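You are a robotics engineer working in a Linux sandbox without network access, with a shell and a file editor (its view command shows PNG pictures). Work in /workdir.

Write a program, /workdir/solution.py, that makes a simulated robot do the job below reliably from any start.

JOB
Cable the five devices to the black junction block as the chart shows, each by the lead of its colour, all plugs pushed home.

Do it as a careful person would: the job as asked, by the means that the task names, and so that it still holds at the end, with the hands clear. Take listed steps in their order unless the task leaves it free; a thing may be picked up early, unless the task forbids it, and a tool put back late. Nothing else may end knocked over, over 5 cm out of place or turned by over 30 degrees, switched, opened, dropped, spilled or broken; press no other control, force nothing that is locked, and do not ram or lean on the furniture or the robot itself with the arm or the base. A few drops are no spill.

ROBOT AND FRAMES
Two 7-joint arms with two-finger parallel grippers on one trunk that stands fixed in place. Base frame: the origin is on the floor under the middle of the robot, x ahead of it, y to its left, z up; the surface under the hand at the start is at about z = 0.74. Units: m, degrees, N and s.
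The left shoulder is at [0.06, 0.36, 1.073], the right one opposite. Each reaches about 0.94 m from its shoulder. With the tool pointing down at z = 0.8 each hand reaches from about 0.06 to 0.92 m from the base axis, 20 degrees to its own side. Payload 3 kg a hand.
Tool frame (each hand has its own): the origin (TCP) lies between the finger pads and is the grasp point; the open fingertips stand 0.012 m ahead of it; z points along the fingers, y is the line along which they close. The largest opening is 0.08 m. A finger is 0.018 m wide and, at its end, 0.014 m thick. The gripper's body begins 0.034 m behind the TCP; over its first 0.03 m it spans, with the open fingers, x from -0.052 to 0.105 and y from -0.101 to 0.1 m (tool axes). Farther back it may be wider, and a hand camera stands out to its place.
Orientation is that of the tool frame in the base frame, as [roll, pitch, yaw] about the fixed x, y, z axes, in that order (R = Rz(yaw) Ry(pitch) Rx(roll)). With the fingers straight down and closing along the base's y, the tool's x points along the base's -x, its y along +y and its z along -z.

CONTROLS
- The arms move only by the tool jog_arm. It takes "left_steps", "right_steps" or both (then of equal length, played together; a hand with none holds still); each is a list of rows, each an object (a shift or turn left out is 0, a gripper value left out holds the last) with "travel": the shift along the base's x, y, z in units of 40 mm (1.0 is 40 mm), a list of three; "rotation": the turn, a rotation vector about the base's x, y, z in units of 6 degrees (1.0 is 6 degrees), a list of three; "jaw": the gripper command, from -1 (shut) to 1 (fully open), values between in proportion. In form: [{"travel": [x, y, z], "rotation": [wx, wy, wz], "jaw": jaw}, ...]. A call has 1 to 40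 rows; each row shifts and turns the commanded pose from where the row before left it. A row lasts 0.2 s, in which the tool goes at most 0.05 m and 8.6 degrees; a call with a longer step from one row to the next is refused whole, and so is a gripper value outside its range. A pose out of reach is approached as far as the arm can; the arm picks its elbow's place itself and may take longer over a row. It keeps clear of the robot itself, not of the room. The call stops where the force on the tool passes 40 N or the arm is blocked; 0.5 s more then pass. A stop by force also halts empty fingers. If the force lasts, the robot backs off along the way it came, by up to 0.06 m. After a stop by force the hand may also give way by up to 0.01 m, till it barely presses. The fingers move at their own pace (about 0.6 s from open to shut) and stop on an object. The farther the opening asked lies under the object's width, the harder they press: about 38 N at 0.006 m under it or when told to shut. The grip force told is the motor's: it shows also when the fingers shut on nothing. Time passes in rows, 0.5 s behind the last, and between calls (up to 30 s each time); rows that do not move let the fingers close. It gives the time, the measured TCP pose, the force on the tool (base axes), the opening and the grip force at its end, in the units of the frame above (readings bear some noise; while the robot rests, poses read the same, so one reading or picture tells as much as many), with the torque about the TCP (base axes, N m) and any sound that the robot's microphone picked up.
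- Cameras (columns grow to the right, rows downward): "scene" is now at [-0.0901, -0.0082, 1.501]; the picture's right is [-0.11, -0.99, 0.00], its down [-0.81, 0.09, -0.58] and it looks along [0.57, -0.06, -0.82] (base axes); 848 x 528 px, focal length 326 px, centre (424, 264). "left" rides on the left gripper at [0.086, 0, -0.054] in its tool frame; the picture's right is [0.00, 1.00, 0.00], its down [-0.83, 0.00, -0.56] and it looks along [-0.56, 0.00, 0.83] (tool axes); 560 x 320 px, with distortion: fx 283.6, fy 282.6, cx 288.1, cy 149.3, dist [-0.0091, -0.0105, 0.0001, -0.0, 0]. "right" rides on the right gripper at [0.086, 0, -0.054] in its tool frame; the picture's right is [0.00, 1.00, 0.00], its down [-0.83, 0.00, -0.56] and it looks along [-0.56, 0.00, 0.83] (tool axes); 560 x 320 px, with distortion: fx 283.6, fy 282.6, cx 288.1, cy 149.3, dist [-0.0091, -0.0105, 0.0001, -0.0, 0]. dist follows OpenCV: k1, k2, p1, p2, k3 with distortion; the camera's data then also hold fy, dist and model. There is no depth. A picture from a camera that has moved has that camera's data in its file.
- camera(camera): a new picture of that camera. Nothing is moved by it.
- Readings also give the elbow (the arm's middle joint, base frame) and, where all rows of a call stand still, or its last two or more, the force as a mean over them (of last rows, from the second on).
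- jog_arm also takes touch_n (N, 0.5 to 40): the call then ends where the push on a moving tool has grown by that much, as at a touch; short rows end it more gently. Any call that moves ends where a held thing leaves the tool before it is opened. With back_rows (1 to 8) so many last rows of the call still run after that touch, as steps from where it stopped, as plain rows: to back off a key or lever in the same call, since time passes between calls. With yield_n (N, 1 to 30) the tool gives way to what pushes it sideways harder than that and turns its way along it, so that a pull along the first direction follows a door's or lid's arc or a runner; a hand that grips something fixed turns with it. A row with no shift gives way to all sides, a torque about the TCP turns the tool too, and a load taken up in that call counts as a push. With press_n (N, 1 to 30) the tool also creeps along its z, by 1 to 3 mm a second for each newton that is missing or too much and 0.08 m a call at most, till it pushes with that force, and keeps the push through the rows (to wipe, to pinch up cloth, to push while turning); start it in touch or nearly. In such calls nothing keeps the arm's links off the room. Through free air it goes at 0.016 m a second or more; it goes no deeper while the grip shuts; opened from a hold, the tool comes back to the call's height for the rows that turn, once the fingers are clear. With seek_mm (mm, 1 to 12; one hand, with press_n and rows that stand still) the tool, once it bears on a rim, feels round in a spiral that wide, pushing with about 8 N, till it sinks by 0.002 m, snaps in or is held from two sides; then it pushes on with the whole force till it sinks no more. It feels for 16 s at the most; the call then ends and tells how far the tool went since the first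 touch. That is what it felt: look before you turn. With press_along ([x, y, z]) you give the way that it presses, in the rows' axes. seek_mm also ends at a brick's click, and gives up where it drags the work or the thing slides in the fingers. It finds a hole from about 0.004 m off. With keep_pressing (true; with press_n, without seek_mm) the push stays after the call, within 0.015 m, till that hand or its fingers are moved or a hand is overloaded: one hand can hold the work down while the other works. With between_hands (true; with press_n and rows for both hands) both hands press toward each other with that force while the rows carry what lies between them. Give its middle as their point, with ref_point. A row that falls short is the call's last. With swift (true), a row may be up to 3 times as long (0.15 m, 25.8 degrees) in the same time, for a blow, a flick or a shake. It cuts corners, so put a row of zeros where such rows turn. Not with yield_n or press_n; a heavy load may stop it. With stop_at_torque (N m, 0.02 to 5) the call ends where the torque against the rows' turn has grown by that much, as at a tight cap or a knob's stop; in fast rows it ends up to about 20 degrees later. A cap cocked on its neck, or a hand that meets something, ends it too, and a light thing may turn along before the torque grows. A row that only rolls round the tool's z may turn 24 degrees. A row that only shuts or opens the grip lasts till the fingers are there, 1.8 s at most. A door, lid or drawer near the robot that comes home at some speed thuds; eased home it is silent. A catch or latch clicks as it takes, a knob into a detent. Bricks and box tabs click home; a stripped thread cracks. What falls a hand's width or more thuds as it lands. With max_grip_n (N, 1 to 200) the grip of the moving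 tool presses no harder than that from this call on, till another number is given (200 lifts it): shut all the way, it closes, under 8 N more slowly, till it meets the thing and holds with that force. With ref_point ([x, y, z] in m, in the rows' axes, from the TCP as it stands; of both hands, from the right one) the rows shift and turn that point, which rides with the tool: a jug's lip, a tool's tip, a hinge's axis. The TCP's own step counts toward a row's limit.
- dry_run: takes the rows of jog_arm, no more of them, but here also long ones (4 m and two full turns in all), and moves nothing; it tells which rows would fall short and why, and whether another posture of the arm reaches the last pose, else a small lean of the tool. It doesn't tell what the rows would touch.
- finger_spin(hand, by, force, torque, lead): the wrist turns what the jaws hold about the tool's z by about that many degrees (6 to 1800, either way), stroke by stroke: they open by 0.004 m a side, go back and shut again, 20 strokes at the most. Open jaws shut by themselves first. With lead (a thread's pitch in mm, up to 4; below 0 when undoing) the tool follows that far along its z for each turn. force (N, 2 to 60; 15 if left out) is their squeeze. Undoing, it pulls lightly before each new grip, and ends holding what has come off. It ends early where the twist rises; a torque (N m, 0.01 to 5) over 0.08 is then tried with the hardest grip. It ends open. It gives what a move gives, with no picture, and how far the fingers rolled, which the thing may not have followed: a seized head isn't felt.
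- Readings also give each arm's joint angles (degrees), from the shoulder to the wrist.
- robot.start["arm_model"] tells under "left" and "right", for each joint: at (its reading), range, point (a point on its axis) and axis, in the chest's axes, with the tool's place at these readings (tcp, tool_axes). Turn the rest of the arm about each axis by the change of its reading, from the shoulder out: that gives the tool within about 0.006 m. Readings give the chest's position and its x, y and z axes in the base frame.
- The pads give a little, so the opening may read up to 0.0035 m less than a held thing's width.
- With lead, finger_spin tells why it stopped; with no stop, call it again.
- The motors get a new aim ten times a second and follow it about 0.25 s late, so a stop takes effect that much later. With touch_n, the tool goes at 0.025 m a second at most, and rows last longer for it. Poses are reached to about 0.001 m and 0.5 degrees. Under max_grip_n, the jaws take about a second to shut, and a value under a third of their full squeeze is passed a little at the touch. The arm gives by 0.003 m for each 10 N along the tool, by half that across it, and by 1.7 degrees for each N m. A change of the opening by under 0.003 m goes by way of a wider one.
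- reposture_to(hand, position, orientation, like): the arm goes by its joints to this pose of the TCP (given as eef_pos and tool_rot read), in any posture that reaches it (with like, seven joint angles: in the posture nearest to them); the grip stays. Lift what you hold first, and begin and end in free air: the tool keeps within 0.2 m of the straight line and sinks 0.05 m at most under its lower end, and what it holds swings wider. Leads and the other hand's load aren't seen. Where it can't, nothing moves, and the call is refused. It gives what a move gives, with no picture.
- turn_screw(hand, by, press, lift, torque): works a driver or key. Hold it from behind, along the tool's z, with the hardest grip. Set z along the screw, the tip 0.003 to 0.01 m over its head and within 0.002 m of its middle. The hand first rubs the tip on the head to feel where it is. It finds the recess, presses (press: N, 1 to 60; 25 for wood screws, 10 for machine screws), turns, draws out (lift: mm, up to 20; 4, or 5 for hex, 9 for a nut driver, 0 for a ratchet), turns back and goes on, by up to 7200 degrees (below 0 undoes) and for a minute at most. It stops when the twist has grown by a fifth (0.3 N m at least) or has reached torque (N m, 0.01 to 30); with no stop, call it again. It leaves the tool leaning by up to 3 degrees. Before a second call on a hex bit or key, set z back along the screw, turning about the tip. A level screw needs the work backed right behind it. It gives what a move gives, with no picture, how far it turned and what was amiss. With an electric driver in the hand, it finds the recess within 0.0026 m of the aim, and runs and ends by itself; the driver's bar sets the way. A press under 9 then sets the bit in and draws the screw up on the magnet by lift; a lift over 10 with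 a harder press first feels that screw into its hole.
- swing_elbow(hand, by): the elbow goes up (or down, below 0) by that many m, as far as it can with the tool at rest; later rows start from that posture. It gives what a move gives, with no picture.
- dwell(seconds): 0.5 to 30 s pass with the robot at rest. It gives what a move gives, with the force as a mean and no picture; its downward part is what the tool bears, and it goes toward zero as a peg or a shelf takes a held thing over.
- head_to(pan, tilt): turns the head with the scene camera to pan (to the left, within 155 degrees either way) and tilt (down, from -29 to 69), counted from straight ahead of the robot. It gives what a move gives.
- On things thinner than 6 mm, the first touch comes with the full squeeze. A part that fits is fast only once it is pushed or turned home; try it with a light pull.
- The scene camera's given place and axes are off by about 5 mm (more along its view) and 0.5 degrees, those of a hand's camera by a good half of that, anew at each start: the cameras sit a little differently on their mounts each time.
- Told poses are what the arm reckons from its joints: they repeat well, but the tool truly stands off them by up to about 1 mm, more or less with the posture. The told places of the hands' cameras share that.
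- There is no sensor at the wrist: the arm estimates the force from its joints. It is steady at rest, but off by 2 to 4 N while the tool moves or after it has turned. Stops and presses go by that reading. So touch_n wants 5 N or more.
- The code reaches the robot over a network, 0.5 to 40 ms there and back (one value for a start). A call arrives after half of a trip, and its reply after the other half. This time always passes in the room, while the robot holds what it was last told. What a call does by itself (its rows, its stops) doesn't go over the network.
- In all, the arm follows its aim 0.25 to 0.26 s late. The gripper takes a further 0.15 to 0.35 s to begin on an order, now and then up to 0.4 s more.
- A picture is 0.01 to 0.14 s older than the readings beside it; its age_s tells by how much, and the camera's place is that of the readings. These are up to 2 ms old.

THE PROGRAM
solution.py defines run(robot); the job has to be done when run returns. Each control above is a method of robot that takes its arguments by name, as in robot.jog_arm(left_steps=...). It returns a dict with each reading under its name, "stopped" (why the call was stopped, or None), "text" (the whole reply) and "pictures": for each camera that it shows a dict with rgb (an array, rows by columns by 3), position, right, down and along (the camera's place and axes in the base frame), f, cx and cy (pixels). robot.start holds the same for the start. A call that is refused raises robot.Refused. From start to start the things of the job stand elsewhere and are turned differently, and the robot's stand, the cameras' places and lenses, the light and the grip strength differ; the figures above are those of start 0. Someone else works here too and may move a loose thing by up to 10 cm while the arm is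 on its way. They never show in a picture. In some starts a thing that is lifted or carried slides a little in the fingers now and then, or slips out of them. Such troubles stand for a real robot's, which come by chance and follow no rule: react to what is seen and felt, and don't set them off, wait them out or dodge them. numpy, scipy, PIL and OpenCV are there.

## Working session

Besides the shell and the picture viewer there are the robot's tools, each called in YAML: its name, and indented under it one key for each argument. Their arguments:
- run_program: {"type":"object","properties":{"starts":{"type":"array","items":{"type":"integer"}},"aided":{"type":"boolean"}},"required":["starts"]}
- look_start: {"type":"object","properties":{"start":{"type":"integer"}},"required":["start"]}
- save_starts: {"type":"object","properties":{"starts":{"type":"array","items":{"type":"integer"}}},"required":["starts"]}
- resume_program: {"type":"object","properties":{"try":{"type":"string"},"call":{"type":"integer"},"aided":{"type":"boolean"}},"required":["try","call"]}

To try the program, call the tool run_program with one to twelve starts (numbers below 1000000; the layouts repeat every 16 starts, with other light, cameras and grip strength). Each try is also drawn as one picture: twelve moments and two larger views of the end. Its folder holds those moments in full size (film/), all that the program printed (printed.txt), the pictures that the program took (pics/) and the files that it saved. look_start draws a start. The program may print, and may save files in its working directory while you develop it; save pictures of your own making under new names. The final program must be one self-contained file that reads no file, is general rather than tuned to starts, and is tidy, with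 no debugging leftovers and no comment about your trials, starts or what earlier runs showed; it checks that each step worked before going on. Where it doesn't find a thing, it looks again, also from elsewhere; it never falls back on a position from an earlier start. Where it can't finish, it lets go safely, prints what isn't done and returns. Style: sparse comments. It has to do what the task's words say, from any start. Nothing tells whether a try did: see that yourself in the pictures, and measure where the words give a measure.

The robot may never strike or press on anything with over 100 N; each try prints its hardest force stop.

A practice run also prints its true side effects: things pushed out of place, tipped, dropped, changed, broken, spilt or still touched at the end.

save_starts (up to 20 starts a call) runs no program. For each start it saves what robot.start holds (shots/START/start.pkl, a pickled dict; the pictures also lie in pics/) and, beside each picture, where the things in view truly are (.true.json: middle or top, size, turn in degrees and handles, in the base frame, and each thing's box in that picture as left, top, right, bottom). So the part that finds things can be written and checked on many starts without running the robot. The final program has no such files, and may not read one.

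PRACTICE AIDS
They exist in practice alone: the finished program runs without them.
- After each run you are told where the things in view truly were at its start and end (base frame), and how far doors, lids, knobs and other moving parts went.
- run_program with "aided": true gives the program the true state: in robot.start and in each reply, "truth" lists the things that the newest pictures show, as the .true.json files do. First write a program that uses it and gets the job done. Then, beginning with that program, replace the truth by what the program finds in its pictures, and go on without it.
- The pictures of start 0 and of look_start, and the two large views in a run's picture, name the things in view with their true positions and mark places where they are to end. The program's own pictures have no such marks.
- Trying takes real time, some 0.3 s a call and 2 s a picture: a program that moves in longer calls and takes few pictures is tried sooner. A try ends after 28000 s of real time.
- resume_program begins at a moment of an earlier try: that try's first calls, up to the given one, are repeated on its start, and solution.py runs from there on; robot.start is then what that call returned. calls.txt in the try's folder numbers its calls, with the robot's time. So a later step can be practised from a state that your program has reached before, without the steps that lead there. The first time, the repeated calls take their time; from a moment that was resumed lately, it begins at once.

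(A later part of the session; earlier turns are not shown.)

```bash
cd /workdir; sed -n 266,292p src/d_job.py; cat src/b_zgrasp.py; cat src/b_plugs.py
```

```text
        return [(grasp.pos + pick.lift * (UP - away), grasp.rot), (pos + pick.lift * UP, rot), (pos + 0.01 * UP, rot), (pos, rot)]

    def reaches(self, hand, path):
        return self.arms.can_follow({hand: path, OTHER[hand]: [self.parked(OTHER[hand])]})

    def first_in_reach(self, picks):
        """The first pick whose whole way the arm can follow, including the way back out."""
        for pick in picks:
            if not pick.grasp:
                return pick
            path = self.carry_path(pick) if pick.grasp.final else self.shift_path(pick)
            if self.reaches(pick.hand, [self.hover(pick.plug, pick.grasp), pick.grasp.pose(), *path, (path[-1][0] + 0.035 * UP, path[-1][1])]):
                return pick
        return None

    def order(self):
        """Each loose plug's place in the order. Where leads cross, the upper one goes first, or it would be carried along."""
        costs = {plug: self.order_cost(plug, self.socket_for(plug)) for plug in self.loose}
        order = dict(costs)
        for plug in self.loose:
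            colour = costs[plug] > 0 and self.bench_of(plug).cover(plug, 0.2)
            for upper in self.loose:
                if upper.colour == colour and np.linalg.norm(upper.pos - plug.pos) < 0.2:
                    order[upper] = min(order[upper], max(costs[plug] - 0.5, 0))
                    order[plug] += 1
        return order



TIP = 0.034
NOSE_IN = 0.0115


def hand_shape(opening):
    """Points on the fingers, and on the rest of the hand, in the tool's frame."""
    fingers = [(x, side * (opening / 2 + y), z) for x in (-0.009, 0.009) for side in (1, -1)
               for y, z in ((0, 0.012), (0.014, 0.012), (0, -0.01), (0.016, -0.01), (0.012, -0.022), (0.028, -0.022))]
    body = [(x, y, z) for x in (-0.022, 0.0, 0.028) for y in np.arange(-0.1, 0.101, 0.01) for z in (-0.034, -0.1)]
    boxes = [(x, y, z) for x, z in ((-0.052, -0.046), (-0.052, -0.085), (0.06, -0.04), (0.094, -0.048)) for y in (-0.018, 0, 0.018)]
    return np.array(fingers), np.array(body + boxes)


def collides(pos, rot, opening, row, sockets):
    fingers, rest = (pos + part @ rot.T for part in hand_shape(opening))
    points = np.vstack([fingers, rest])
    depth, side, height = row.depth(points), row.side(points), points[:, 2] - TABLE
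    sides = [s.side for s in sockets]
    along_row = (side < max(sides) + 0.05) & (side > min(sides) - 0.05)
    hit = along_row & (((depth < 0.002) & (height < 0.083)) | ((depth < -0.0095) & (height < 0.225)))
    for socket in sockets:
        if socket.home:
            hit |= (np.abs(side - socket.side) < 0.01) & (height < np.interp(depth, (0.04, 0.05, 0.08, 0.081), (0.051, 0.046, 0.04, -1)))
    return bool(hit.any() or rest[:, 2].min() < TABLE + 0.016)


class Grasp:
    """A way to take a lead. With a final one its plug can be pushed in; the other kinds only serve to move it."""

    WIDTHS = {"final": (0.0122, 0.0156), "side": (0.011, 0.018), "ends": (0.024, 0.05), "corners": (0.024, 0.058), "cable": (0.0015, 0.008)}

    def __init__(self, kind, pos, yaw, lean, opening, cost):
        self.kind, self.pos, self.yaw, self.lean, self.opening, self.cost = kind, pos, wrap(yaw), lean, opening, cost
        self.rot = tool_rot(yaw, lean)
        self.final = kind == "final"
        self.width = None

    def pose(self, above=0.0):
        return self.pos + above * UP, self.rot

    def holds(self, width):
        return self.WIDTHS[self.kind][0] < width < self.WIDTHS[self.kind][1]


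def tip_drop(lean):
    """How far the fingers' lowest corner lies under the TCP."""
    return 0.012 * np.cos(np.radians(lean)) + 0.009 * np.sin(np.radians(abs(lean)))


class Surroundings:
    """How high other leads lie around a plug, in mm."""

    def __init__(self, bench, plug, others):
        self.bench = bench
        offset = bench.points - plug.pos
        along, across = offset @ plug.way, np.abs(offset @ plug.left)
        own = (along > -0.075) & (along < TIP + 0.006) & (across < np.interp(along, (-0.075, -0.022), (0.02, 0.012)))
        tinted = {colour: bench.shares[colour] > 0.5 for colour in TINTS}
        lying = np.any([mask & ~(own & (colour == plug.colour)) for colour, mask in tinted.items()], 0)
        # Dark patches count as the black lead only if they reach beyond the shadows under the others.
        dark = cv2.morphologyEx((bench.shares["black"] > 0.7).astype(np.uint8), cv2.MORPH_OPEN, disc(3)) > 0
        dark &= ~(own & (((along > 0.02) & (across < 0.008)) | (plug.colour == "black")))
        shaded = own | (cv2.dilate(np.any(list(tinted.values()), 0).astype(np.uint8), disc(11)) > 0)
        count, labels = cv2.connectedComponents(dark.astype(np.uint8))
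        lying |= dark & (np.bincount(labels[~shaded & (bench.shares["black"] > 0.9)], minlength=count) > 20)[labels]
        self.height = 5 * cv2.morphologyEx(lying.astype(np.float32), cv2.MORPH_OPEN, np.ones((2, 2)))
        for other in others:
            outline = [other.pos + a * other.way + b * other.left for a, b in
                       ((-0.014, -0.008), (0.025, -0.008), (TIP, -0.005), (TIP, 0.005), (0.025, 0.008), (-0.014, 0.008))]
            cv2.fillPoly(self.height, [bench.pixel(np.array(outline)).astype(np.int32)], 15)

    def amounts(self, centre, yaw, along, across, above=0):
        """Square centimetres covered higher than that, to the left and to the right of a line."""
        strips = [grid(centre, heading(yaw), heading(yaw + turn), np.arange(*along, 0.001), np.arange(*across, 0.001)) for turn in (90, -90)]
        return np.array([(self.bench.read(self.height, strip) > above + 1).sum() / 100 for strip in strips])


def side_grasps(plug, around):
    """Fingers beside the plug. If they come down askew, the plug turns as they shut."""
    crossed = around.amounts(plug.pos, plug.yaw, (-0.016, 0.026), (0, 0.014)).min() > 0.15
    hemmed_in = around.amounts(plug.pos, plug.yaw, (-0.016, 0.008), (0, 0.014)).sum() > 0.7
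    for kind, turn, lean, shifts, base in (("final", 0, 20, (-0.003, -0.007), max(2.0 * crossed, 0.5 * hemmed_in)), ("side", 0, 4, (0, -0.006, 0.007, 0.014), 1.0),
                                           ("side", 0, 24, (0,), 1.2), ("side", 180, 4, (0, 0.007), 1.3), ("cable", 0, 4, (-0.04, -0.055), 2.6)):
        for shift, skew in itertools.product(shifts, (0, 12, 24) if kind == "final" else (0, 20, 38)):
            yaw = wrap(plug.yaw + turn)
            yaw -= np.clip(yaw, -skew, skew)
            opening = 0.027 + 0.0004 * skew
            centre = plug.pos * [1, 1, 0] + TABLE * UP + shift * plug.way
            under = lambda start, end, above=0: around.amounts(centre, yaw, (-0.012, 0.012), (start, end), above).sum()
            cost = base + skew / 40 + 20 * abs(shift - shifts[0]) + 3 * under(0, opening / 2 + 0.016, 10) + 2 * under(0, 0.006)
            over_cable = under(0.006, opening / 2 + 0.015) > 0.15
            gap = 0.0048 if over_cable else 0.0012
            yield Grasp(kind, centre + (gap + tip_drop(lean)) * UP, yaw, lean, opening, cost + 0.3 * over_cable + 1.4 * hemmed_in * (kind != "cable"))


def end_grasps(plug, around):
    """Fingertips on the plug's nose and on its back, above the cable: this fits in close to the devices."""
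    for turn, skew, (lean, short) in itertools.product((90, -90), (0, 10, 20), ((12, 0), (20, 0), (26, 0.002), (-25, 0))):
        yaw = wrap(plug.yaw + turn)
        yaw -= np.clip(yaw, -skew, skew)
        centre = plug.pos * [1, 1, 0] + TABLE * UP + 0.009 * plug.way
        cost = 1.6 + abs(lean - 10) / 100 + 0.4 * (lean > 20) + skew / 20 + abs(yaw) / 300
        cost += 1.5 * around.amounts(centre, yaw, (-0.01, 0.012), (0.016, 0.048), 10).sum()
        rise = 0.0097 + 0.012 / np.cos(np.radians(lean)) - short * np.tan(np.radians(lean))
        grasp = Grasp("ends", centre - short * heading(yaw) + rise * UP, yaw, lean, 0.066, cost)
        grasp.rot = Rotation.from_rotvec(5 * plug.left, degrees=True).as_matrix() @ grasp.rot
        yield grasp


def corner_grasps(plug, around):
    """The same with the front corners of the fingertips, which stand on the bench; the one at the nose toes in."""
    for turn, (toe, extra), lean in itertools.product((90, -90), ((14, 0), (7, 0.05), (0, 0.5)), (20, 26)):
        yaw, tilt = plug.yaw + turn, np.radians(lean)
        back = 0.001 + 0.012 * np.sin(tilt) + 0.009 * np.cos(tilt) - 0.0225 * np.sin(np.radians(toe))
        centre = plug.pos * [1, 1, 0] + TABLE * UP + 0.009 * plug.way - back * heading(yaw)
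        cost = 1.7 + extra + (lean - 20) / 30 + abs(wrap(yaw)) / 300
        cost += 0.3 * around.amounts(centre, yaw, (-0.006, 0.008), (0.016, 0.048)).sum()
        cost += 1.5 * around.amounts(centre, yaw, (-0.012, 0.014), (0.016, 0.048), 10).sum()
        yield Grasp("corners", centre + (0.0008 + tip_drop(lean)) * UP, yaw + np.sign(turn) * toe, lean, 0.066, cost)


def cable_grasps(spot, around):
    clutter = around.amounts(spot.pos, spot.yaw, (-0.015, 0.015), (0, 0.03)).sum()
    for turn, skew, lean in itertools.product((0, 180), (0, 25, 45), (4, 22, -22)):
        yaw = wrap(spot.yaw + turn)
        yaw -= np.clip(yaw, -skew, skew)
        pos = spot.pos * [1, 1, 0] + (TABLE + 0.0003 + tip_drop(lean)) * UP
        yield Grasp("cable", pos, yaw, lean, 0.024 + 0.0004 * skew, clutter + skew / 50 + abs(lean - 4) / 100 + abs(yaw) / 300)


TINTS = {"orange": (24, 0.76), "yellow": (46, 0.78), "green": (136, 0.56), "purple": (276, 0.5)}
COLOURS = (*TINTS, "black")
RADIUS = 0.0075
BENCH_DEPTH = 0.305
EDGE = 0.25


def colour_shares(relative):
    """How much each pixel, given relative to a neutral ground, is of each lead's colour."""
    hue, saturation, value = cv2.split(cv2.cvtColor(relative.astype(np.float32), cv2.COLOR_RGB2HSV))
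    lit = np.clip((value - 0.35) / 0.2, 0, 1)
    off = {name: np.abs(wrap(hue - tint[0])) for name, tint in TINTS.items()}
    nearest = np.minimum(np.min(list(off.values()), 0), 35)
    shares = {name: lit * (off[name] == nearest) * np.clip(2.5 * saturation / tint[1] - 1, 0, 1) for name, tint in TINTS.items()}
    shares["black"] = np.clip((0.85 - value) / 0.3, 0, 1) * (1 - lit * np.clip(saturation / 0.2 - 1, 0, 1))
    return shares


class Plug:
    """A loose plug: the middle of its coloured body, and the way its tip points."""

    def __init__(self, colour, pos, yaw, score=1.0):
        self.colour, self.pos, self.yaw, self.score = colour, pos, yaw, score
        self.way, self.left = heading(yaw), heading(yaw + 90)


def on_skin(along, across):
    """Points in mm along and across a plug, with how far its skin bulges toward the viewer there."""
    radius = np.select([along < -22, along < -13, along < 24], [2.5, 4.0, 7.5], 4.8)
    return np.column_stack([along, across, np.sqrt(np.maximum(radius ** 2 - across ** 2, 0))]) / 1000


def plug_pattern():
    """Sample points on and around a plug, and their weights on its own colour and on black."""
    along, across = (a.ravel() for a in np.mgrid[-26.25:42:1.5, -11.25:12:1.5])
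    wide = np.abs(across)

    def part(start, end, inner, outer):
        inside = (along > start) & (along < end) & (wide >= inner) & (wide < outer)
        return inside / inside.sum()

    own = (part(-13, 13, 0, 7.5) - 0.5 * part(-13, 13, 7.5, 12) - 0.5 * part(13, 22, 0, 4.5)
           + 0.4 * part(-27, -13, 0, 3) - 0.35 * part(-27, -13, 4.5, 9))
    black = 0.6 * part(24, 34, 0, 4.5) - 0.25 * part(26, 34, 6, 10.5) - 0.2 * part(35, 42, 0, 4.5)
    used = (own != 0) | (black != 0)
    return on_skin(along[used], across[used]), own[used] / 2, black[used] / 2


def plug_edges():
    """Pairs of points astride the edges of a black plug: those on the dark side, and those on the light side."""
    lengthwise = [(a, s * r, 0, s) for s in (1, -1) for r, span in ((7.5, range(-11, 12, 2)), (4.8, (28, 30, 32)), (2.7, (-28, -25))) for a in span]
    crosswise = [(a, c, way, 0) for a, way, span in ((13, 1, range(-5, 6)), (24, -1, range(-3, 4)), (34, 1, (-2, 0, 2)), (-13, -1, (-6, 6))) for c in span]
    edges = np.array(lengthwise + crosswise, float)
    steps = np.pad(edges[:, 2:], ((0, 0), (0, 1))) * 0.0014
    return on_skin(*edges[:, :2].T) - steps, on_skin(*edges[:, :2].T) + steps


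class Bench:
    """The bench seen from above in one picture, a pixel to the millimetre."""

    def __init__(self, view, row, depths, sides):
        self.view, self.row = view, row
        self.origin = row.at(depths[0], sides[0], TABLE + RADIUS)
        self.points = grid(self.origin, -row.ahead, row.left, *(np.arange(0, b - a, 0.001) for a, b in (depths, sides)))
        self.rgb, seen = view.sample(self.points)
        depth = row.depth(self.points)
        self.seen = seen & (depth > 0.003) & (depth < BENCH_DEPTH)
        usual = np.median(self.rgb[self.seen], 0) if self.seen.any() else np.full(3, 128)
        ground = cv2.medianBlur(np.where(self.seen[..., None], self.rgb, usual).astype(np.uint8), 51)
        self.shares = {name: (share * self.seen).astype(np.float32) for name, share in colour_shares(self.rgb / (ground + 1.0)).items()}
        self.light = np.log(self.rgb.mean(2) + 10)

    def pixel(self, points):
        offset = (points - self.origin) * 1000
        return np.stack([offset @ self.row.left, -offset @ self.row.ahead], -1).astype(np.float32)

    def read(self, image, points):
        uv = self.pixel(points)
        return cv2.remap(image, uv.reshape(-1, uv.shape[-2], 2), None, cv2.INTER_LINEAR).reshape(uv.shape[:-1])

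    def likeness(self, colour, places, yaws):
        """How much the picture looks like a plug, for each place and heading."""
        sight = unit(places.mean(0) - self.view.pos)
        ways = np.array([heading(yaw) for yaw in yaws])
        across = np.cross(ways, sight) / np.linalg.norm(np.cross(ways, sight), axis=1, keepdims=True)
        frames = np.stack([ways, across, np.cross(ways, across)], 1)
        frames -= frames[..., 2:] * sight / sight[2]
        read = lambda image, shape: self.read(image, places[:, None, None] + shape @ frames)
        shape, own, black = plug_pattern()
        score = read(self.shares[colour], shape) @ own + read(self.shares["black"], shape) @ black
        if colour != "black":
            return score
        # Its gloss and its shadow blur the black plug's patch, but not its edges.
        dark, light = (read(self.light, side) for side in plug_edges())
        return 0.4 * score + 0.6 * np.clip((light - dark) / EDGE, -1, 1).mean(-1)

    def fit(self, colour, pos):
        yaw = 0.0
        for turns, shifts in ((np.arange(0, 360, 10), np.arange(-10, 11, 2)), (np.arange(-9, 10, 3), np.arange(-3, 4, 1)),
                              (np.arange(-2, 3, 1), np.arange(-1, 1.1, 0.5))):
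            places = pos + np.array([(x, y, 0) for x in shifts for y in shifts]) / 1000
            score = self.likeness(colour, places, yaw + turns)
            i, j = np.unravel_index(score.argmax(), score.shape)
            pos, yaw = places[i], yaw + turns[j]
        return Plug(colour, pos, wrap(yaw), score.max())

    def plugs(self, colours=COLOURS):
        found = []
        for colour in colours:
            solid = cv2.filter2D(cv2.morphologyEx(self.shares[colour], cv2.MORPH_CLOSE, disc(5)), -1, disc(13) / disc(13).sum())
            solid = cv2.GaussianBlur(solid, (0, 0), 3)
            peaks = np.argwhere((solid == cv2.dilate(solid, disc(15))) & (solid > 0.5))
            found += [self.fit(colour, self.points[i, j]) for i, j in sorted(peaks, key=lambda p: -solid[tuple(p)])[:5]]
        return distinct(found)

    def core(self, colour):
        return (self.shares[colour] > (0.9 if colour == "black" else 0.6)).astype(np.uint8)

    def cover(self, plug, within):
        """The colour of a lead that lies across this plug's cable, if any does within that distance."""
        labels = cv2.connectedComponents(self.core(plug.colour))[1]
        distance = np.linalg.norm(self.points - plug.pos, axis=2)
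        piece = np.isin(labels, labels[distance < 0.012]) & (labels > 0)
        if not piece.any() or distance[piece].max() > within or (piece & ~ndimage.binary_erosion(self.seen, iterations=3)).any():
            return None
        end = np.linalg.norm(self.points - self.points[piece][distance[piece].argmax()], axis=2) < 0.008
        amounts = {colour: cv2.erode(self.core(colour), disc(3))[end].sum() for colour in COLOURS if colour != plug.colour}
        return max(amounts, key=amounts.get) if max(amounts.values()) > 8 else None

    def room(self, own):
        """How far each place is from all leads but the one with these plugs."""
        taken = np.any([cv2.erode(self.core(colour), disc(3)) for colour in COLOURS if colour != own[0].colour], 0)
        for plug in own:
            taken &= np.linalg.norm(self.points - plug.pos - 0.024 * plug.way, axis=2) > 0.016
        return np.minimum(cv2.distanceTransform((~taken).astype(np.uint8), cv2.DIST_L2, 3) / 1000, 0.1)

    def cable(self, colour):
        """Points along a lead's cable, as plugs that point along it."""
        mask = (self.shares[colour] > 0.6).astype(np.uint8)
        thick = cv2.distanceTransform(mask, cv2.DIST_L2, 3)
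        down, right = np.gradient(cv2.GaussianBlur(mask.astype(np.float32), (0, 0), 1.5))
        normal = np.arctan2(*(cv2.GaussianBlur(part, (0, 0), 5) for part in (2 * down * right, right ** 2 - down ** 2))) / 2
        kept = []
        for i, j in np.argwhere((thick > 1.5) & (thick < 4.5) & (thick == cv2.dilate(thick, disc(7)))):
            sight = self.points[i, j] - self.view.pos
            pos = self.view.pos + sight * (TABLE + 0.0025 - self.view.pos[2]) / sight[2]
            if all(np.linalg.norm(pos - k.pos) > 0.015 for k in kept):
                kept.append(Plug(colour, pos, wrap(self.row.yaw + np.degrees(normal[i, j]))))
        return kept


def distinct(plugs):
    kept = []
    for plug in sorted(plugs, key=lambda p: -p.score):
        if plug.score > 0.45 and all(np.linalg.norm(plug.pos - k.pos) > (0.05 if k.colour == plug.colour else 0.012) for k in kept):
            kept.append(plug)
    return kept
```

```bash
cd /workdir; cat src/a_geom.py src/b_row.py; cat stats.py; cat last.py; cat mont.py
```

```text
import collections
import itertools

import cv2
import numpy as np
from scipy import ndimage, optimize
from scipy.spatial.transform import Rotation

TABLE = 0.74
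UP = np.array([0.0, 0.0, 1.0])
HANDS = ("left", "right")
SIDE = {"left": 1, "right": -1}
OTHER = {"left": "right", "right": "left"}


def unit(v):
    return np.asarray(v, float) / np.linalg.norm(v)


def heading(yaw):
    return np.array([np.cos(np.radians(yaw)), np.sin(np.radians(yaw)), 0.0])


def yaw_of(v):
    return float(np.degrees(np.arctan2(v[1], v[0])))


def wrap(angle):
    return (angle + 180.0) % 360.0 - 180.0


def tool_rot(yaw, lean):
    """Fingers down and leaning toward `yaw`, with the camera behind them."""
    return Rotation.from_euler("ZY", [yaw, -lean], degrees=True).as_matrix() @ np.diag([-1.0, 1.0, -1.0])


class View:
    """A picture with its camera."""

    def __init__(self, pic):
        self.rgb = np.ascontiguousarray(pic["rgb"])
        self.pos = np.array(pic["position"], float)
        self.axes = np.array([pic["right"], pic["down"], pic["along"]], float)
        self.focal = np.array([pic["f"], pic.get("fy", pic["f"])], float)
        self.centre = np.array([pic["cx"], pic["cy"]], float)
        self.k = np.array(pic.get("dist", [0.0, 0.0]), float)[:2]
        self.hidden = np.zeros(self.rgb.shape[:2], np.uint8)

    def stretch(self, xy):
        r2 = np.minimum((xy ** 2).sum(-1, keepdims=True), 2.5)
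        return 1 + self.k[0] * r2 + self.k[1] * r2 ** 2

    def project(self, points):
        c = (np.asarray(points) - self.pos) @ self.axes.T
        xy = c[..., :2] / np.maximum(c[..., 2:], 1e-4)
        return xy * self.stretch(xy) * self.focal + self.centre

    def ray(self, uv):
        seen = xy = (np.asarray(uv, float) - self.centre) / self.focal
        for _ in range(4):
            xy = seen / self.stretch(xy)
        return unit(np.append(xy, 1.0) @ self.axes)

    def sample(self, points):
        """Colours at a grid of points, and which of them the picture shows."""
        uv = self.project(points).astype(np.float32)
        rgb = cv2.remap(self.rgb, uv, None, cv2.INTER_LINEAR, borderMode=cv2.BORDER_REPLICATE)
        hidden = cv2.remap(self.hidden, uv, None, cv2.INTER_NEAREST, borderValue=1)
        return rgb.astype(np.float32), hidden == 0


def grid(origin, down, right, rows, cols):
    """Points of a plane: origin + rows[i] * down + cols[j] * right."""
    return origin + np.asarray(rows)[:, None, None] * down + np.asarray(cols)[None, :, None] * right


def disc(size):
    return cv2.getStructuringElement(cv2.MORPH_ELLIPSE, (size, size))


def box_mean(image, r0, r1, c0, c1):
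    """At each pixel, the mean over rows r0..r1 and columns c0..c1 counted from it."""
    mean = cv2.blur(image, (c1 - c0 + 1, r1 - r0 + 1), borderType=cv2.BORDER_REPLICATE)
    return ndimage.shift(mean, (-((r0 + r1 + 1) // 2), -((c0 + c1 + 1) // 2)), order=0, mode="nearest")


PITCH = 0.046


class Row:
    """The upright plane of the devices' faces; `ahead` points into it."""

    def __init__(self, centre, yaw):
        self.centre = np.array([centre[0], centre[1], 0.0])
        self.yaw = yaw
        self.ahead, self.left = heading(yaw), heading(yaw + 90)

    def at(self, depth, side, z):
        return self.centre - depth * self.ahead + side * self.left + z * UP

    def depth(self, points):
        return (self.centre - points) @ self.ahead

    def side(self, points):
        return (points - self.centre) @ self.left


def find_block(view):
    """The row, roughly, from the five white labels of the junction block."""
    best, row = 0.6, None
    rows, cols = np.arange(0.35, 0.9, PITCH / 16), np.arange(-0.5, 0.5, PITCH / 16)
    for yaw in np.arange(-15, 15.1, 1.5):
        points = grid((TABLE + 0.066) * UP, heading(yaw), heading(yaw + 90), rows, cols)
        light = np.log(view.sample(points)[0].mean(2) + 20)
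        label, gap = box_mean(light, -2, 2, -3, 3), box_mean(light, -2, 2, -2, 2)
        label = label - np.maximum(np.roll(gap, -8, 1), np.roll(gap, 8, 1))
        five = [np.roll(label, 16 * k, 1) for k in range(-2, 3)]
        score = np.mean(five, 0) + np.min(five, 0)
        if score.max() > best:
            best, row = score.max(), Row(points[np.unravel_index(score.argmax(), score.shape)], yaw)
    return row


def find_rings(view, row):
    """Points of the row's plane that the picture is round about."""
    px = 0.0005
    points = grid(row.at(0, row.side(view.pos), TABLE), UP, row.left, np.arange(0.008, 0.076, px), np.arange(-0.19, 0.19, px))
    rgb, seen = view.sample(points)
    tone = np.sqrt(rgb)
    radius = np.hypot(*np.mgrid[-24:25, -24:25])
    bands = [np.maximum(1 - np.abs(radius - r) / 2, 0) for r in range(8, 24, 2)]
    whole = sum(bands)
    mean = cv2.filter2D(tone, -1, whole / whole.sum())
    spread = (cv2.filter2D(tone ** 2, -1, whole / whole.sum()) - mean ** 2).sum(2)
    rings = sum(float(band.sum() / whole.sum()) * (cv2.filter2D(tone, -1, band / band.sum()) - mean) ** 2 for band in bands)
    inside = cv2.erode(seen.astype(np.uint8), disc(41), borderValue=0)
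    score = rings.sum(2) / (spread + 0.15) * inside
    peaks = np.argwhere((score == cv2.dilate(score, np.ones((61, 61)))) & (score > 0.45))
    return [points[i, j] for i, j in peaks]


def meeting_point(rays):
    across = [np.eye(3) - np.outer(way, way) for _, way in rays]
    point = np.linalg.solve(sum(across), sum(a @ start for a, (start, _) in zip(across, rays)))
    return point, max(np.linalg.norm(a @ (point - start)) for a, (start, _) in zip(across, rays))


def fit_row(views, row):
    """The row's plane as each hand measures it, from rings that it saw twice."""
    points = {}
    for hand, own in views.items():
        rings = [(view, point) for view in own for point in find_rings(view, row)]
        meetings = [meeting_point([(a.pos, unit(p - a.pos)), (b.pos, unit(q - b.pos))])
                    for (a, p), (b, q) in itertools.combinations(rings, 2) if a is not b and np.linalg.norm(p - q) < 0.03]
        points[hand] = np.array([p for p, miss in meetings if miss < 0.002 and abs(row.depth(p)) < 0.035])
        if len(points[hand]) < 3:
            return None
    pairs = [p - q for p, q in itertools.permutations(np.vstack(list(points.values())), 2) if row.side(p) - row.side(q) > 0.15]
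    turned = Row(row.centre, np.median([yaw_of(pair) - 90 for pair in pairs]) if pairs else row.yaw)
    return {hand: Row(turned.at(np.median(turned.depth(own)), 0, 0), turned.yaw) for hand, own in points.items()}


class Socket:
    """A socket, where each hand sees it, and the picture of its label."""

    def __init__(self, sightings, row):
        slant = lambda view, point: abs(row.side(point) - row.side(view.pos)) + 0.05
        mean = lambda some: np.average([p for _, _, p in some], 0, [slant(v, p) ** -2 for _, v, p in some])
        self.pos = mean(sightings)
        self.place = {hand: mean([s for s in sightings if s[0] == hand] or sightings) for hand in HANDS}
        self.side = row.side(self.pos)
        self.on_block = abs(self.side) < 2.6 * PITCH
        _, view, point = min(sightings, key=lambda s: slant(*s[1:]))
        half = 0.0105 if self.on_block else 0.0325
        patch = grid(point + 0.0245 * UP, -UP, -row.left, np.linspace(-0.0075, 0.0075, 31), np.arange(-half, half, 0.0005))
        self.label = view.sample(patch)[0].mean(2)
        self.face = grid(point, UP, row.left, *[np.arange(-0.011, 0.011, 0.0005)] * 2)
        self.empty, self.seen_from = view.sample(self.face)[0].mean(2), view.pos
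        self.colour = None
        self.home = self.doubtful = False

    def looks_empty(self, views):
        view = min(views, key=lambda v: np.linalg.norm(v.pos - self.seen_from))
        now = view.sample(self.face)[0].mean(2)
        return cv2.matchTemplate(now, self.empty[3:-3, 3:-3], cv2.TM_CCOEFF_NORMED).max() > 0.85


def find_sockets(views, rows):
    sightings = [(hand, view, point) for hand, own in views.items() for view in own for point in find_rings(view, rows[hand])]
    height = np.median([point[2] for _, _, point in sightings])
    row = rows["left"]
    sightings = sorted((s for s in sightings if abs(s[2][2] - height) < 0.004), key=lambda s: -row.side(s[2]))
    groups = []
    for sighting in sightings:
        if not groups or np.linalg.norm(groups[-1][-1][2] - sighting[2]) > 0.012:
            groups.append([])
        groups[-1].append(sighting)
    return [Socket(group, row) for group in groups]
import sys,glob,re,collections
C=collections.defaultdict(list)
for d in [d for p in sys.argv[1:] for d in sorted(glob.glob(f'runs/{p}_*'))]:
    key=None
    for l in open(d+'/log.txt'):
        l=re.sub(r'\s+',' ',l.replace("'",'').replace('array','').replace('np.float64','')).strip()
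        m=re.match(r'choose \((\w+), (\w+), d(\S+) u(\S+), to (\S+), (.*)\)',l)
        if m: dep=float(m[3]); key=('tug',0) if 'None' in m[6] and m[1]=='None' else None; tag=f'{d[5:8]}/{d[14:]}'; n=0
        m=re.match(r'close v(\d+) .*\]\), ([\d.]+), (\w+), (\S+), z(\S+), (\S+)\)',l)
        if m: key=(m[3],int(m[4]),'hi' if m[3]!='ends' and float(m[5])>0.757+0.002*(int(m[4])>10) else ''); n=m[1]; cost=float(m[6])
        if key is None: continue
        m=re.match(r'take False w (\S+)',l)
        if m: C[key].append(('take',f'{tag}:{n} d{dep*1000:.0f} w{m[1]}'))
        elif l.startswith(('put True','push True')): C[key].append(('ok',f'd{dep*1000:.0f}')); key=None
        elif l.startswith(('put False','push False')): C[key].append((l[:4].strip(),f'{tag}:{n} d{dep*1000:.0f}')); key=None
for k,v in sorted(C.items()):
    print(k,dict(collections.Counter(a for a,_ in v)))
    for kind in ('take','put','push'):
        x=[b for a,b in v if a==kind]
        if x: print('    ',kind,'; '.join(x))
    if k[0]=='ends' and k[1]>19: print('     ok',*[b for a,b in v if a=='ok'])
exec(open('mont.py').read().split("if __name__")[0])
ims=[]
for d in sorted(glob.glob('runs/%s_*'%sys.argv[1])):
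    r=d[5:]; n=sorted(int(f[-7:-4]) for f in glob.glob(f'runs/{r}/state*.pkl'))[-1]
    im=ortho(r,n,0.0018)[:150,100:-60].copy(); cv2.putText(im,r[9:],(3,140),0,0.6,(255,0,0),2); ims.append(im)
save(tile(ims,3))
exec(open('dev.py').read())
def obj(cls,d):
    o=cls.__new__(cls); o.__dict__.update(d); return o
def state(run,n):
    ns=sorted(int(f[-7:-4]) for f in glob.glob(f'runs/{run}/state*.pkl'))
    n=max([k for k in ns if k<=n] or ns[:1])
    r,m,s=pickle.load(open(f'runs/{run}/state{n:03d}.pkl','rb'))
    return obj(Row,r),m,[obj(Socket,k) for k in s]
def view(run,n,h=None):
    v=obj(View,pickle.load(open(f'runs/{run}/v{n:03d}.pkl','rb')))
    return correct(v,state(run,n)[1][h]) if h else v
def ortho(run,n,px=0.002):
    row=state(run,n)[0]; o=[]
    for k,h,(a,b) in zip((n-1,n),HANDS,[(0.62,0),(0,-0.62)]):
        pts=grid(row.at(0,0,0.7475),-row.ahead,row.left,np.arange(-0.04,0.33,px),np.arange(a,b,-px))
        o.append(view(run,k,h).sample(pts)[0])
    im=np.ascontiguousarray(np.hstack(o)); cv2.putText(im,str(n),(3,14),0,0.5,(255,255,255),1); return im
def tile(ims,cols):
    while len(ims)%cols: ims.append(ims[0]*0)
    return np.vstack([np.hstack(ims[i:i+cols]) for i in range(0,len(ims),cols)])
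if __name__=='__main__':
    run=sys.argv[1]
    ns=[int(a) for a in sys.argv[2:]] or sorted(int(f[-7:-4]) for f in glob.glob(f'runs/{run}/state*.pkl'))
    save(tile([ortho(run,n,0.0024 if len(ns)>6 else 0.0016) for n in ns],3 if len(ns)>6 else 2))
```

run_program:
  starts: [18,19,17,22,25,28]

```text
start 18: the program ran to its end; ended at 435 s after 272 calls; force stops 0; side effects: none; picture: runs/023_start18/film.png
truly, at the start (base frame, m): orange lead middle [0.536, 0.067, 0.743]; orange plug middle [0.517, 0.337, 0.747], turned -177.0 degrees; orange plug middle [0.56, -0.203, 0.747], turned -177.0 degrees; green lead middle [0.369, -0.121, 0.743]; green plug middle [0.363, 0.151, 0.747], turned -179.0 degrees; green plug middle [0.376, -0.393, 0.747], turned -179.0 degrees; purple lead middle [0.436, -0.019, 0.743]; purple plug middle [0.43, 0.253, 0.747], turned -179.0 degrees; purple plug middle [0.44, -0.291, 0.747], turned -179.0 degrees; yellow lead middle [0.523, -0.107, 0.744]; yellow plug middle [0.546, 0.164, 0.747], turned 172.0 degrees; yellow plug middle [0.505, -0.379, 0.747], turned 176.0 degrees; black lead middle [0.493, -0.032, 0.743]; black plug middle [0.492, 0.24, 0.747], turned -180.0 degrees; black plug middle [0.494, -0.304, 0.747], turned -180.0 degrees; cabling chart middle [0.875, -0.101, 0.918], turned -98.0 degrees
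truly, at the end (base frame, m): orange lead middle [0.455, 0.169, 0.759]; orange plug middle [0.587, 0.046, 0.782], turned -90.0 degrees; green lead middle [0.453, 0.07, 0.759]; green plug middle [0.587, 0.19, 0.782], turned 90.0 degrees; green plug middle [0.587, -0.046, 0.781], turned -90.0 degrees; purple lead middle [0.459, -0.049, 0.762]; purple plug middle [0.587, 0.092, 0.783], turned 90.0 degrees; purple plug middle [0.587, -0.19, 0.782], turned -90.0 degrees; yellow lead middle [0.464, -0.155, 0.757]; yellow plug middle [0.587, 0.0, 0.782], turned 90.0 degrees; yellow plug middle [0.587, -0.3, 0.782], turned -90.0 degrees; black lead middle [0.467, -0.25, 0.759]; black plug middle [0.587, -0.092, 0.782], turned 90.0 degrees; black plug middle [0.587, -0.41, 0.782], turned -90.0 degrees
time 434.8 home 10 cpu 84

start 19: the program ran to its end; ended at 688 s after 409 calls; force stops 0; side effects: none; picture: runs/023_start19/film.png
truly, at the start (base frame, m): orange lead middle [0.464, 0.106, 0.745]; orange plug middle [0.498, 0.373, 0.748], turned 171.0 degrees; orange plug middle [0.5, -0.156, 0.748], turned -158.0 degrees; green lead middle [0.335, -0.075, 0.743]; green plug middle [0.313, 0.196, 0.747], turned -175.0 degrees; green plug middle [0.358, -0.346, 0.747], turned -175.0 degrees; purple lead middle [0.463, -0.046, 0.743]; purple plug middle [0.515, 0.221, 0.748], turned 169.0 degrees; purple plug middle [0.411, -0.313, 0.748], turned 168.0 degrees; yellow lead middle [0.47, 0.011, 0.745]; yellow plug middle [0.452, 0.281, 0.748], turned -179.0 degrees; yellow plug middle [0.526, -0.253, 0.748], turned -162.0 degrees; black lead middle [0.363, 0.125, 0.745]; black plug middle [0.322, 0.394, 0.747], turned -175.0 degrees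; black plug middle [0.429, -0.138, 0.747], turned -166.0 degrees; cabling chart middle [0.813, -0.038, 0.918], turned -99.0 degrees
truly, at the end (base frame, m): orange lead middle [0.405, 0.272, 0.76]; orange plug middle [0.537, 0.4, 0.782], turned 90.0 degrees; orange plug middle [0.537, 0.146, 0.782], turned -90.0 degrees; green lead middle [0.403, 0.17, 0.761]; green plug middle [0.537, 0.29, 0.782], turned 90.0 degrees; green plug middle [0.537, 0.054, 0.782], turned -90.0 degrees; purple lead middle [0.411, 0.049, 0.757]; purple plug middle [0.537, 0.192, 0.782], turned 90.0 degrees; purple plug middle [0.537, -0.09, 0.782], turned -90.0 degrees; yellow lead middle [0.413, -0.054, 0.758]; yellow plug middle [0.537, 0.1, 0.782], turned 90.0 degrees; yellow plug middle [0.537, -0.201, 0.781], turned -89.0 degrees; black lead middle [0.416, -0.151, 0.76]; black plug middle [0.537, 0.008, 0.782], turned 91.0 degrees; black plug middle [0.537, -0.31, 0.782], turned -90.0 degrees
time 688.3 home 10 cpu 129

start 17: the program ran to its end; ended at 535 s after 369 calls; force stops 0; side effects: none; picture: runs/023_start17/film.png
truly, at the start (base frame, m): orange lead middle [0.493, 0.146, 0.747]; orange plug middle [0.46, 0.416, 0.747], turned 5.0 degrees; orange plug middle [0.536, -0.122, 0.747], turned 3.0 degrees; green lead middle [0.289, 0.031, 0.743]; green plug middle [0.297, 0.303, 0.747], turned 178.0 degrees; green plug middle [0.28, -0.241, 0.747], turned 178.0 degrees; purple lead middle [0.372, -0.024, 0.743]; purple plug middle [0.384, 0.248, 0.747], turned 177.0 degrees; purple plug middle [0.36, -0.296, 0.747], turned 177.0 degrees; yellow lead middle [0.488, 0.039, 0.743]; yellow plug middle [0.443, 0.304, 0.748], turned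 -155.0 degrees; yellow plug middle [0.514, -0.232, 0.747], turned -173.0 degrees; black lead middle [0.366, 0.162, 0.743]; black plug middle [0.39, 0.433, 0.747], turned 175.0 degrees; black plug middle [0.343, -0.109, 0.747], turned 175.0 degrees; cabling chart middle [0.833, 0.157, 0.918], turned -90.0 degrees
truly, at the end (base frame, m): orange lead middle [0.409, 0.259, 0.763]; orange plug middle [0.537, 0.4, 0.782], turned 90.0 degrees; orange plug middle [0.537, 0.146, 0.782], turned -88.0 degrees; green lead middle [0.403, 0.17, 0.761]; green plug middle [0.537, 0.29, 0.782], turned 90.0 degrees; green plug middle [0.537, 0.054, 0.782], turned -90.0 degrees; purple lead middle [0.409, 0.051, 0.759]; purple plug middle [0.537, 0.192, 0.782], turned 90.0 degrees; purple plug middle [0.537, -0.09, 0.782], turned -90.0 degrees; yellow lead middle [0.413, -0.05, 0.758]; yellow plug middle [0.537, 0.1, 0.782], turned 90.0 degrees; yellow plug middle [0.537, -0.2, 0.782], turned -90.0 degrees; black lead middle [0.417, -0.15, 0.76]; black plug middle [0.537, 0.008, 0.782], turned 90.0 degrees; black plug middle [0.537, -0.31, 0.782], turned -90.0 degrees
time 535.4 home 10 cpu 116

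start 22: the program ran to its end; ended at 648 s after 398 calls; force stops 0; side effects: none; picture: runs/023_start22/film.png
truly, at the start (base frame, m): orange lead middle [0.515, -0.053, 0.743]; orange plug middle [0.5, 0.219, 0.747], turned 178.0 degrees; orange plug middle [0.528, -0.325, 0.747], turned 179.0 degrees; green lead middle [0.368, -0.156, 0.743]; green plug middle [0.302, 0.106, 0.747], turned -176.0 degrees; green plug middle [0.43, -0.419, 0.747], turned -168.0 degrees; purple lead middle [0.497, -0.201, 0.744]; purple plug middle [0.53, 0.068, 0.747], turned 164.0 degrees; purple plug middle [0.492, -0.473, 0.747], turned 180.0 degrees; yellow lead middle [0.467, -0.115, 0.743]; yellow plug middle [0.46, 0.157, 0.747], turned -178.0 degrees; yellow plug middle [0.475, -0.387, 0.747], turned -178.0 degrees; black lead middle [0.351, 0.029, 0.745]; black plug middle [0.335, 0.299, 0.747], turned -177.0 degrees; black plug middle [0.323, -0.239, 0.747], turned 170.0 degrees; cabling chart middle [0.772, -0.145, 0.918], turned -94.0 degrees
truly, at the end (base frame, m): orange lead middle [0.405, 0.12, 0.76]; orange plug middle [0.537, 0.25, 0.782], turned 90.0 degrees; orange plug middle [0.537, -0.004, 0.782], turned -90.0 degrees; green lead middle [0.403, 0.021, 0.76]; green plug middle [0.537, 0.14, 0.782], turned 90.0 degrees; green plug middle [0.537, -0.096, 0.782], turned -90.0 degrees; purple lead middle [0.408, -0.102, 0.758]; purple plug middle [0.536, 0.041, 0.781], turned 93.0 degrees; purple plug middle [0.537, -0.24, 0.782], turned -90.0 degrees; yellow lead middle [0.413, -0.2, 0.759]; yellow plug middle [0.537, -0.05, 0.781], turned 90.0 degrees; yellow plug middle [0.537, -0.35, 0.782], turned -90.0 degrees;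 black lead middle [0.417, -0.3, 0.76]; black plug middle [0.537, -0.142, 0.782], turned 90.0 degrees; black plug middle [0.537, -0.46, 0.782], turned -90.0 degrees
time 648.0 home 10 cpu 154

start 25: the program ran to its end; ended at 593 s after 410 calls; force stops 0; side effects: none; picture: runs/023_start25/film.png
truly, at the start (base frame, m): orange lead middle [0.487, 0.094, 0.744]; orange plug middle [0.466, 0.358, 0.747], turned 171.0 degrees; orange plug middle [0.523, -0.17, 0.747], turned 177.0 degrees; green lead middle [0.297, -0.105, 0.743]; green plug middle [0.276, 0.16, 0.747], turned 170.0 degrees; green plug middle [0.345, -0.37, 0.747], turned -179.0 degrees; purple lead middle [0.408, 0.048, 0.743]; purple plug middle [0.422, 0.32, 0.747], turned 177.0 degrees; purple plug middle [0.394, -0.223, 0.747], turned 177.0 degrees; yellow lead middle [0.491, -0.111, 0.743]; yellow plug middle [0.517, 0.159, 0.747], turned 176.0 degrees; yellow plug middle [0.475, -0.382, 0.747], turned 176.0 degrees; black lead middle [0.323, 0.01, 0.744]; black plug middle [0.299, 0.281, 0.747], turned -174.0 degrees; black plug middle [0.317, -0.261, 0.748], turned 170.0 degrees; cabling chart middle [0.829, 0.13, 0.918], turned -111.0 degrees
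truly, at the end (base frame, m): orange lead middle [0.406, 0.22, 0.76]; orange plug middle [0.537, 0.35, 0.782], turned 90.0 degrees; orange plug middle [0.537, 0.096, 0.782], turned -90.0 degrees; green lead middle [0.403, 0.121, 0.761]; green plug middle [0.537, 0.24, 0.782], turned 90.0 degrees; green plug middle [0.537, 0.004, 0.781], turned -90.0 degrees; purple lead middle [0.41, 0.002, 0.757]; purple plug middle [0.537, 0.141, 0.782], turned 91.0 degrees; purple plug middle [0.537, -0.14, 0.782], turned -90.0 degrees; yellow lead middle [0.412, -0.101, 0.761]; yellow plug middle [0.537, 0.05, 0.782], turned 90.0 degrees; yellow plug middle [0.537, -0.25, 0.782], turned -91.0 degrees; black lead middle [0.418, -0.202, 0.759]; black plug middle [0.537, -0.042, 0.781], turned 90.0 degrees; black plug middle [0.537, -0.36, 0.782], turned -90.0 degrees
time 593.4 home 10 cpu 136

start 28: the program ran to its end; ended at 509 s after 314 calls; force stops 1, the hardest at 40 N; side effects: none; picture: runs/023_start28/film.png
truly, at the start (base frame, m): orange lead middle [0.551, 0.056, 0.744]; orange plug middle [0.503, 0.319, 0.747], turned -176.0 degrees; orange plug middle [0.642, -0.199, 0.747], turned -163.0 degrees; green lead middle [0.41, -0.088, 0.743]; green plug middle [0.404, 0.184, 0.747], turned -179.0 degrees; green plug middle [0.416, -0.36, 0.747], turned -179.0 degrees; purple lead middle [0.489, -0.131, 0.745]; purple plug middle [0.426, 0.133, 0.748], turned -162.0 degrees; purple plug middle [0.529, -0.4, 0.747], turned -176.0 degrees; yellow lead middle [0.59, -0.005, 0.743]; yellow plug middle [0.563, 0.265, 0.747], turned -174.0 degrees; yellow plug middle [0.616, -0.276, 0.747], turned -174.0 degrees; black lead middle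 [0.466, -0.041, 0.743]; black plug middle [0.44, 0.23, 0.747], turned -174.0 degrees; black plug middle [0.493, -0.312, 0.747], turned -174.0 degrees; cabling chart middle [0.915, -0.073, 0.918], turned -82.0 degrees
truly, at the end (base frame, m): orange lead middle [0.507, 0.214, 0.759]; orange plug middle [0.637, 0.096, 0.782], turned -90.0 degrees; green lead middle [0.503, 0.121, 0.759]; green plug middle [0.637, 0.24, 0.782], turned 90.0 degrees; green plug middle [0.637, 0.004, 0.782], turned -90.0 degrees; purple lead middle [0.509, 0.002, 0.761]; purple plug middle [0.637, 0.142, 0.782], turned 90.0 degrees; purple plug middle [0.637, -0.14, 0.781], turned -90.0 degrees; yellow lead middle [0.512, -0.1, 0.76]; yellow plug middle [0.637, 0.05, 0.782], turned 90.0 degrees; yellow plug middle [0.637, -0.25, 0.782], turned -90.0 degrees; black lead middle [0.517, -0.2, 0.758]; black plug middle [0.637, -0.042, 0.782], turned 90.0 degrees; black plug middle [0.637, -0.36, 0.782], turned -90.0 degrees
time 509.1 home 10 cpu 115
```

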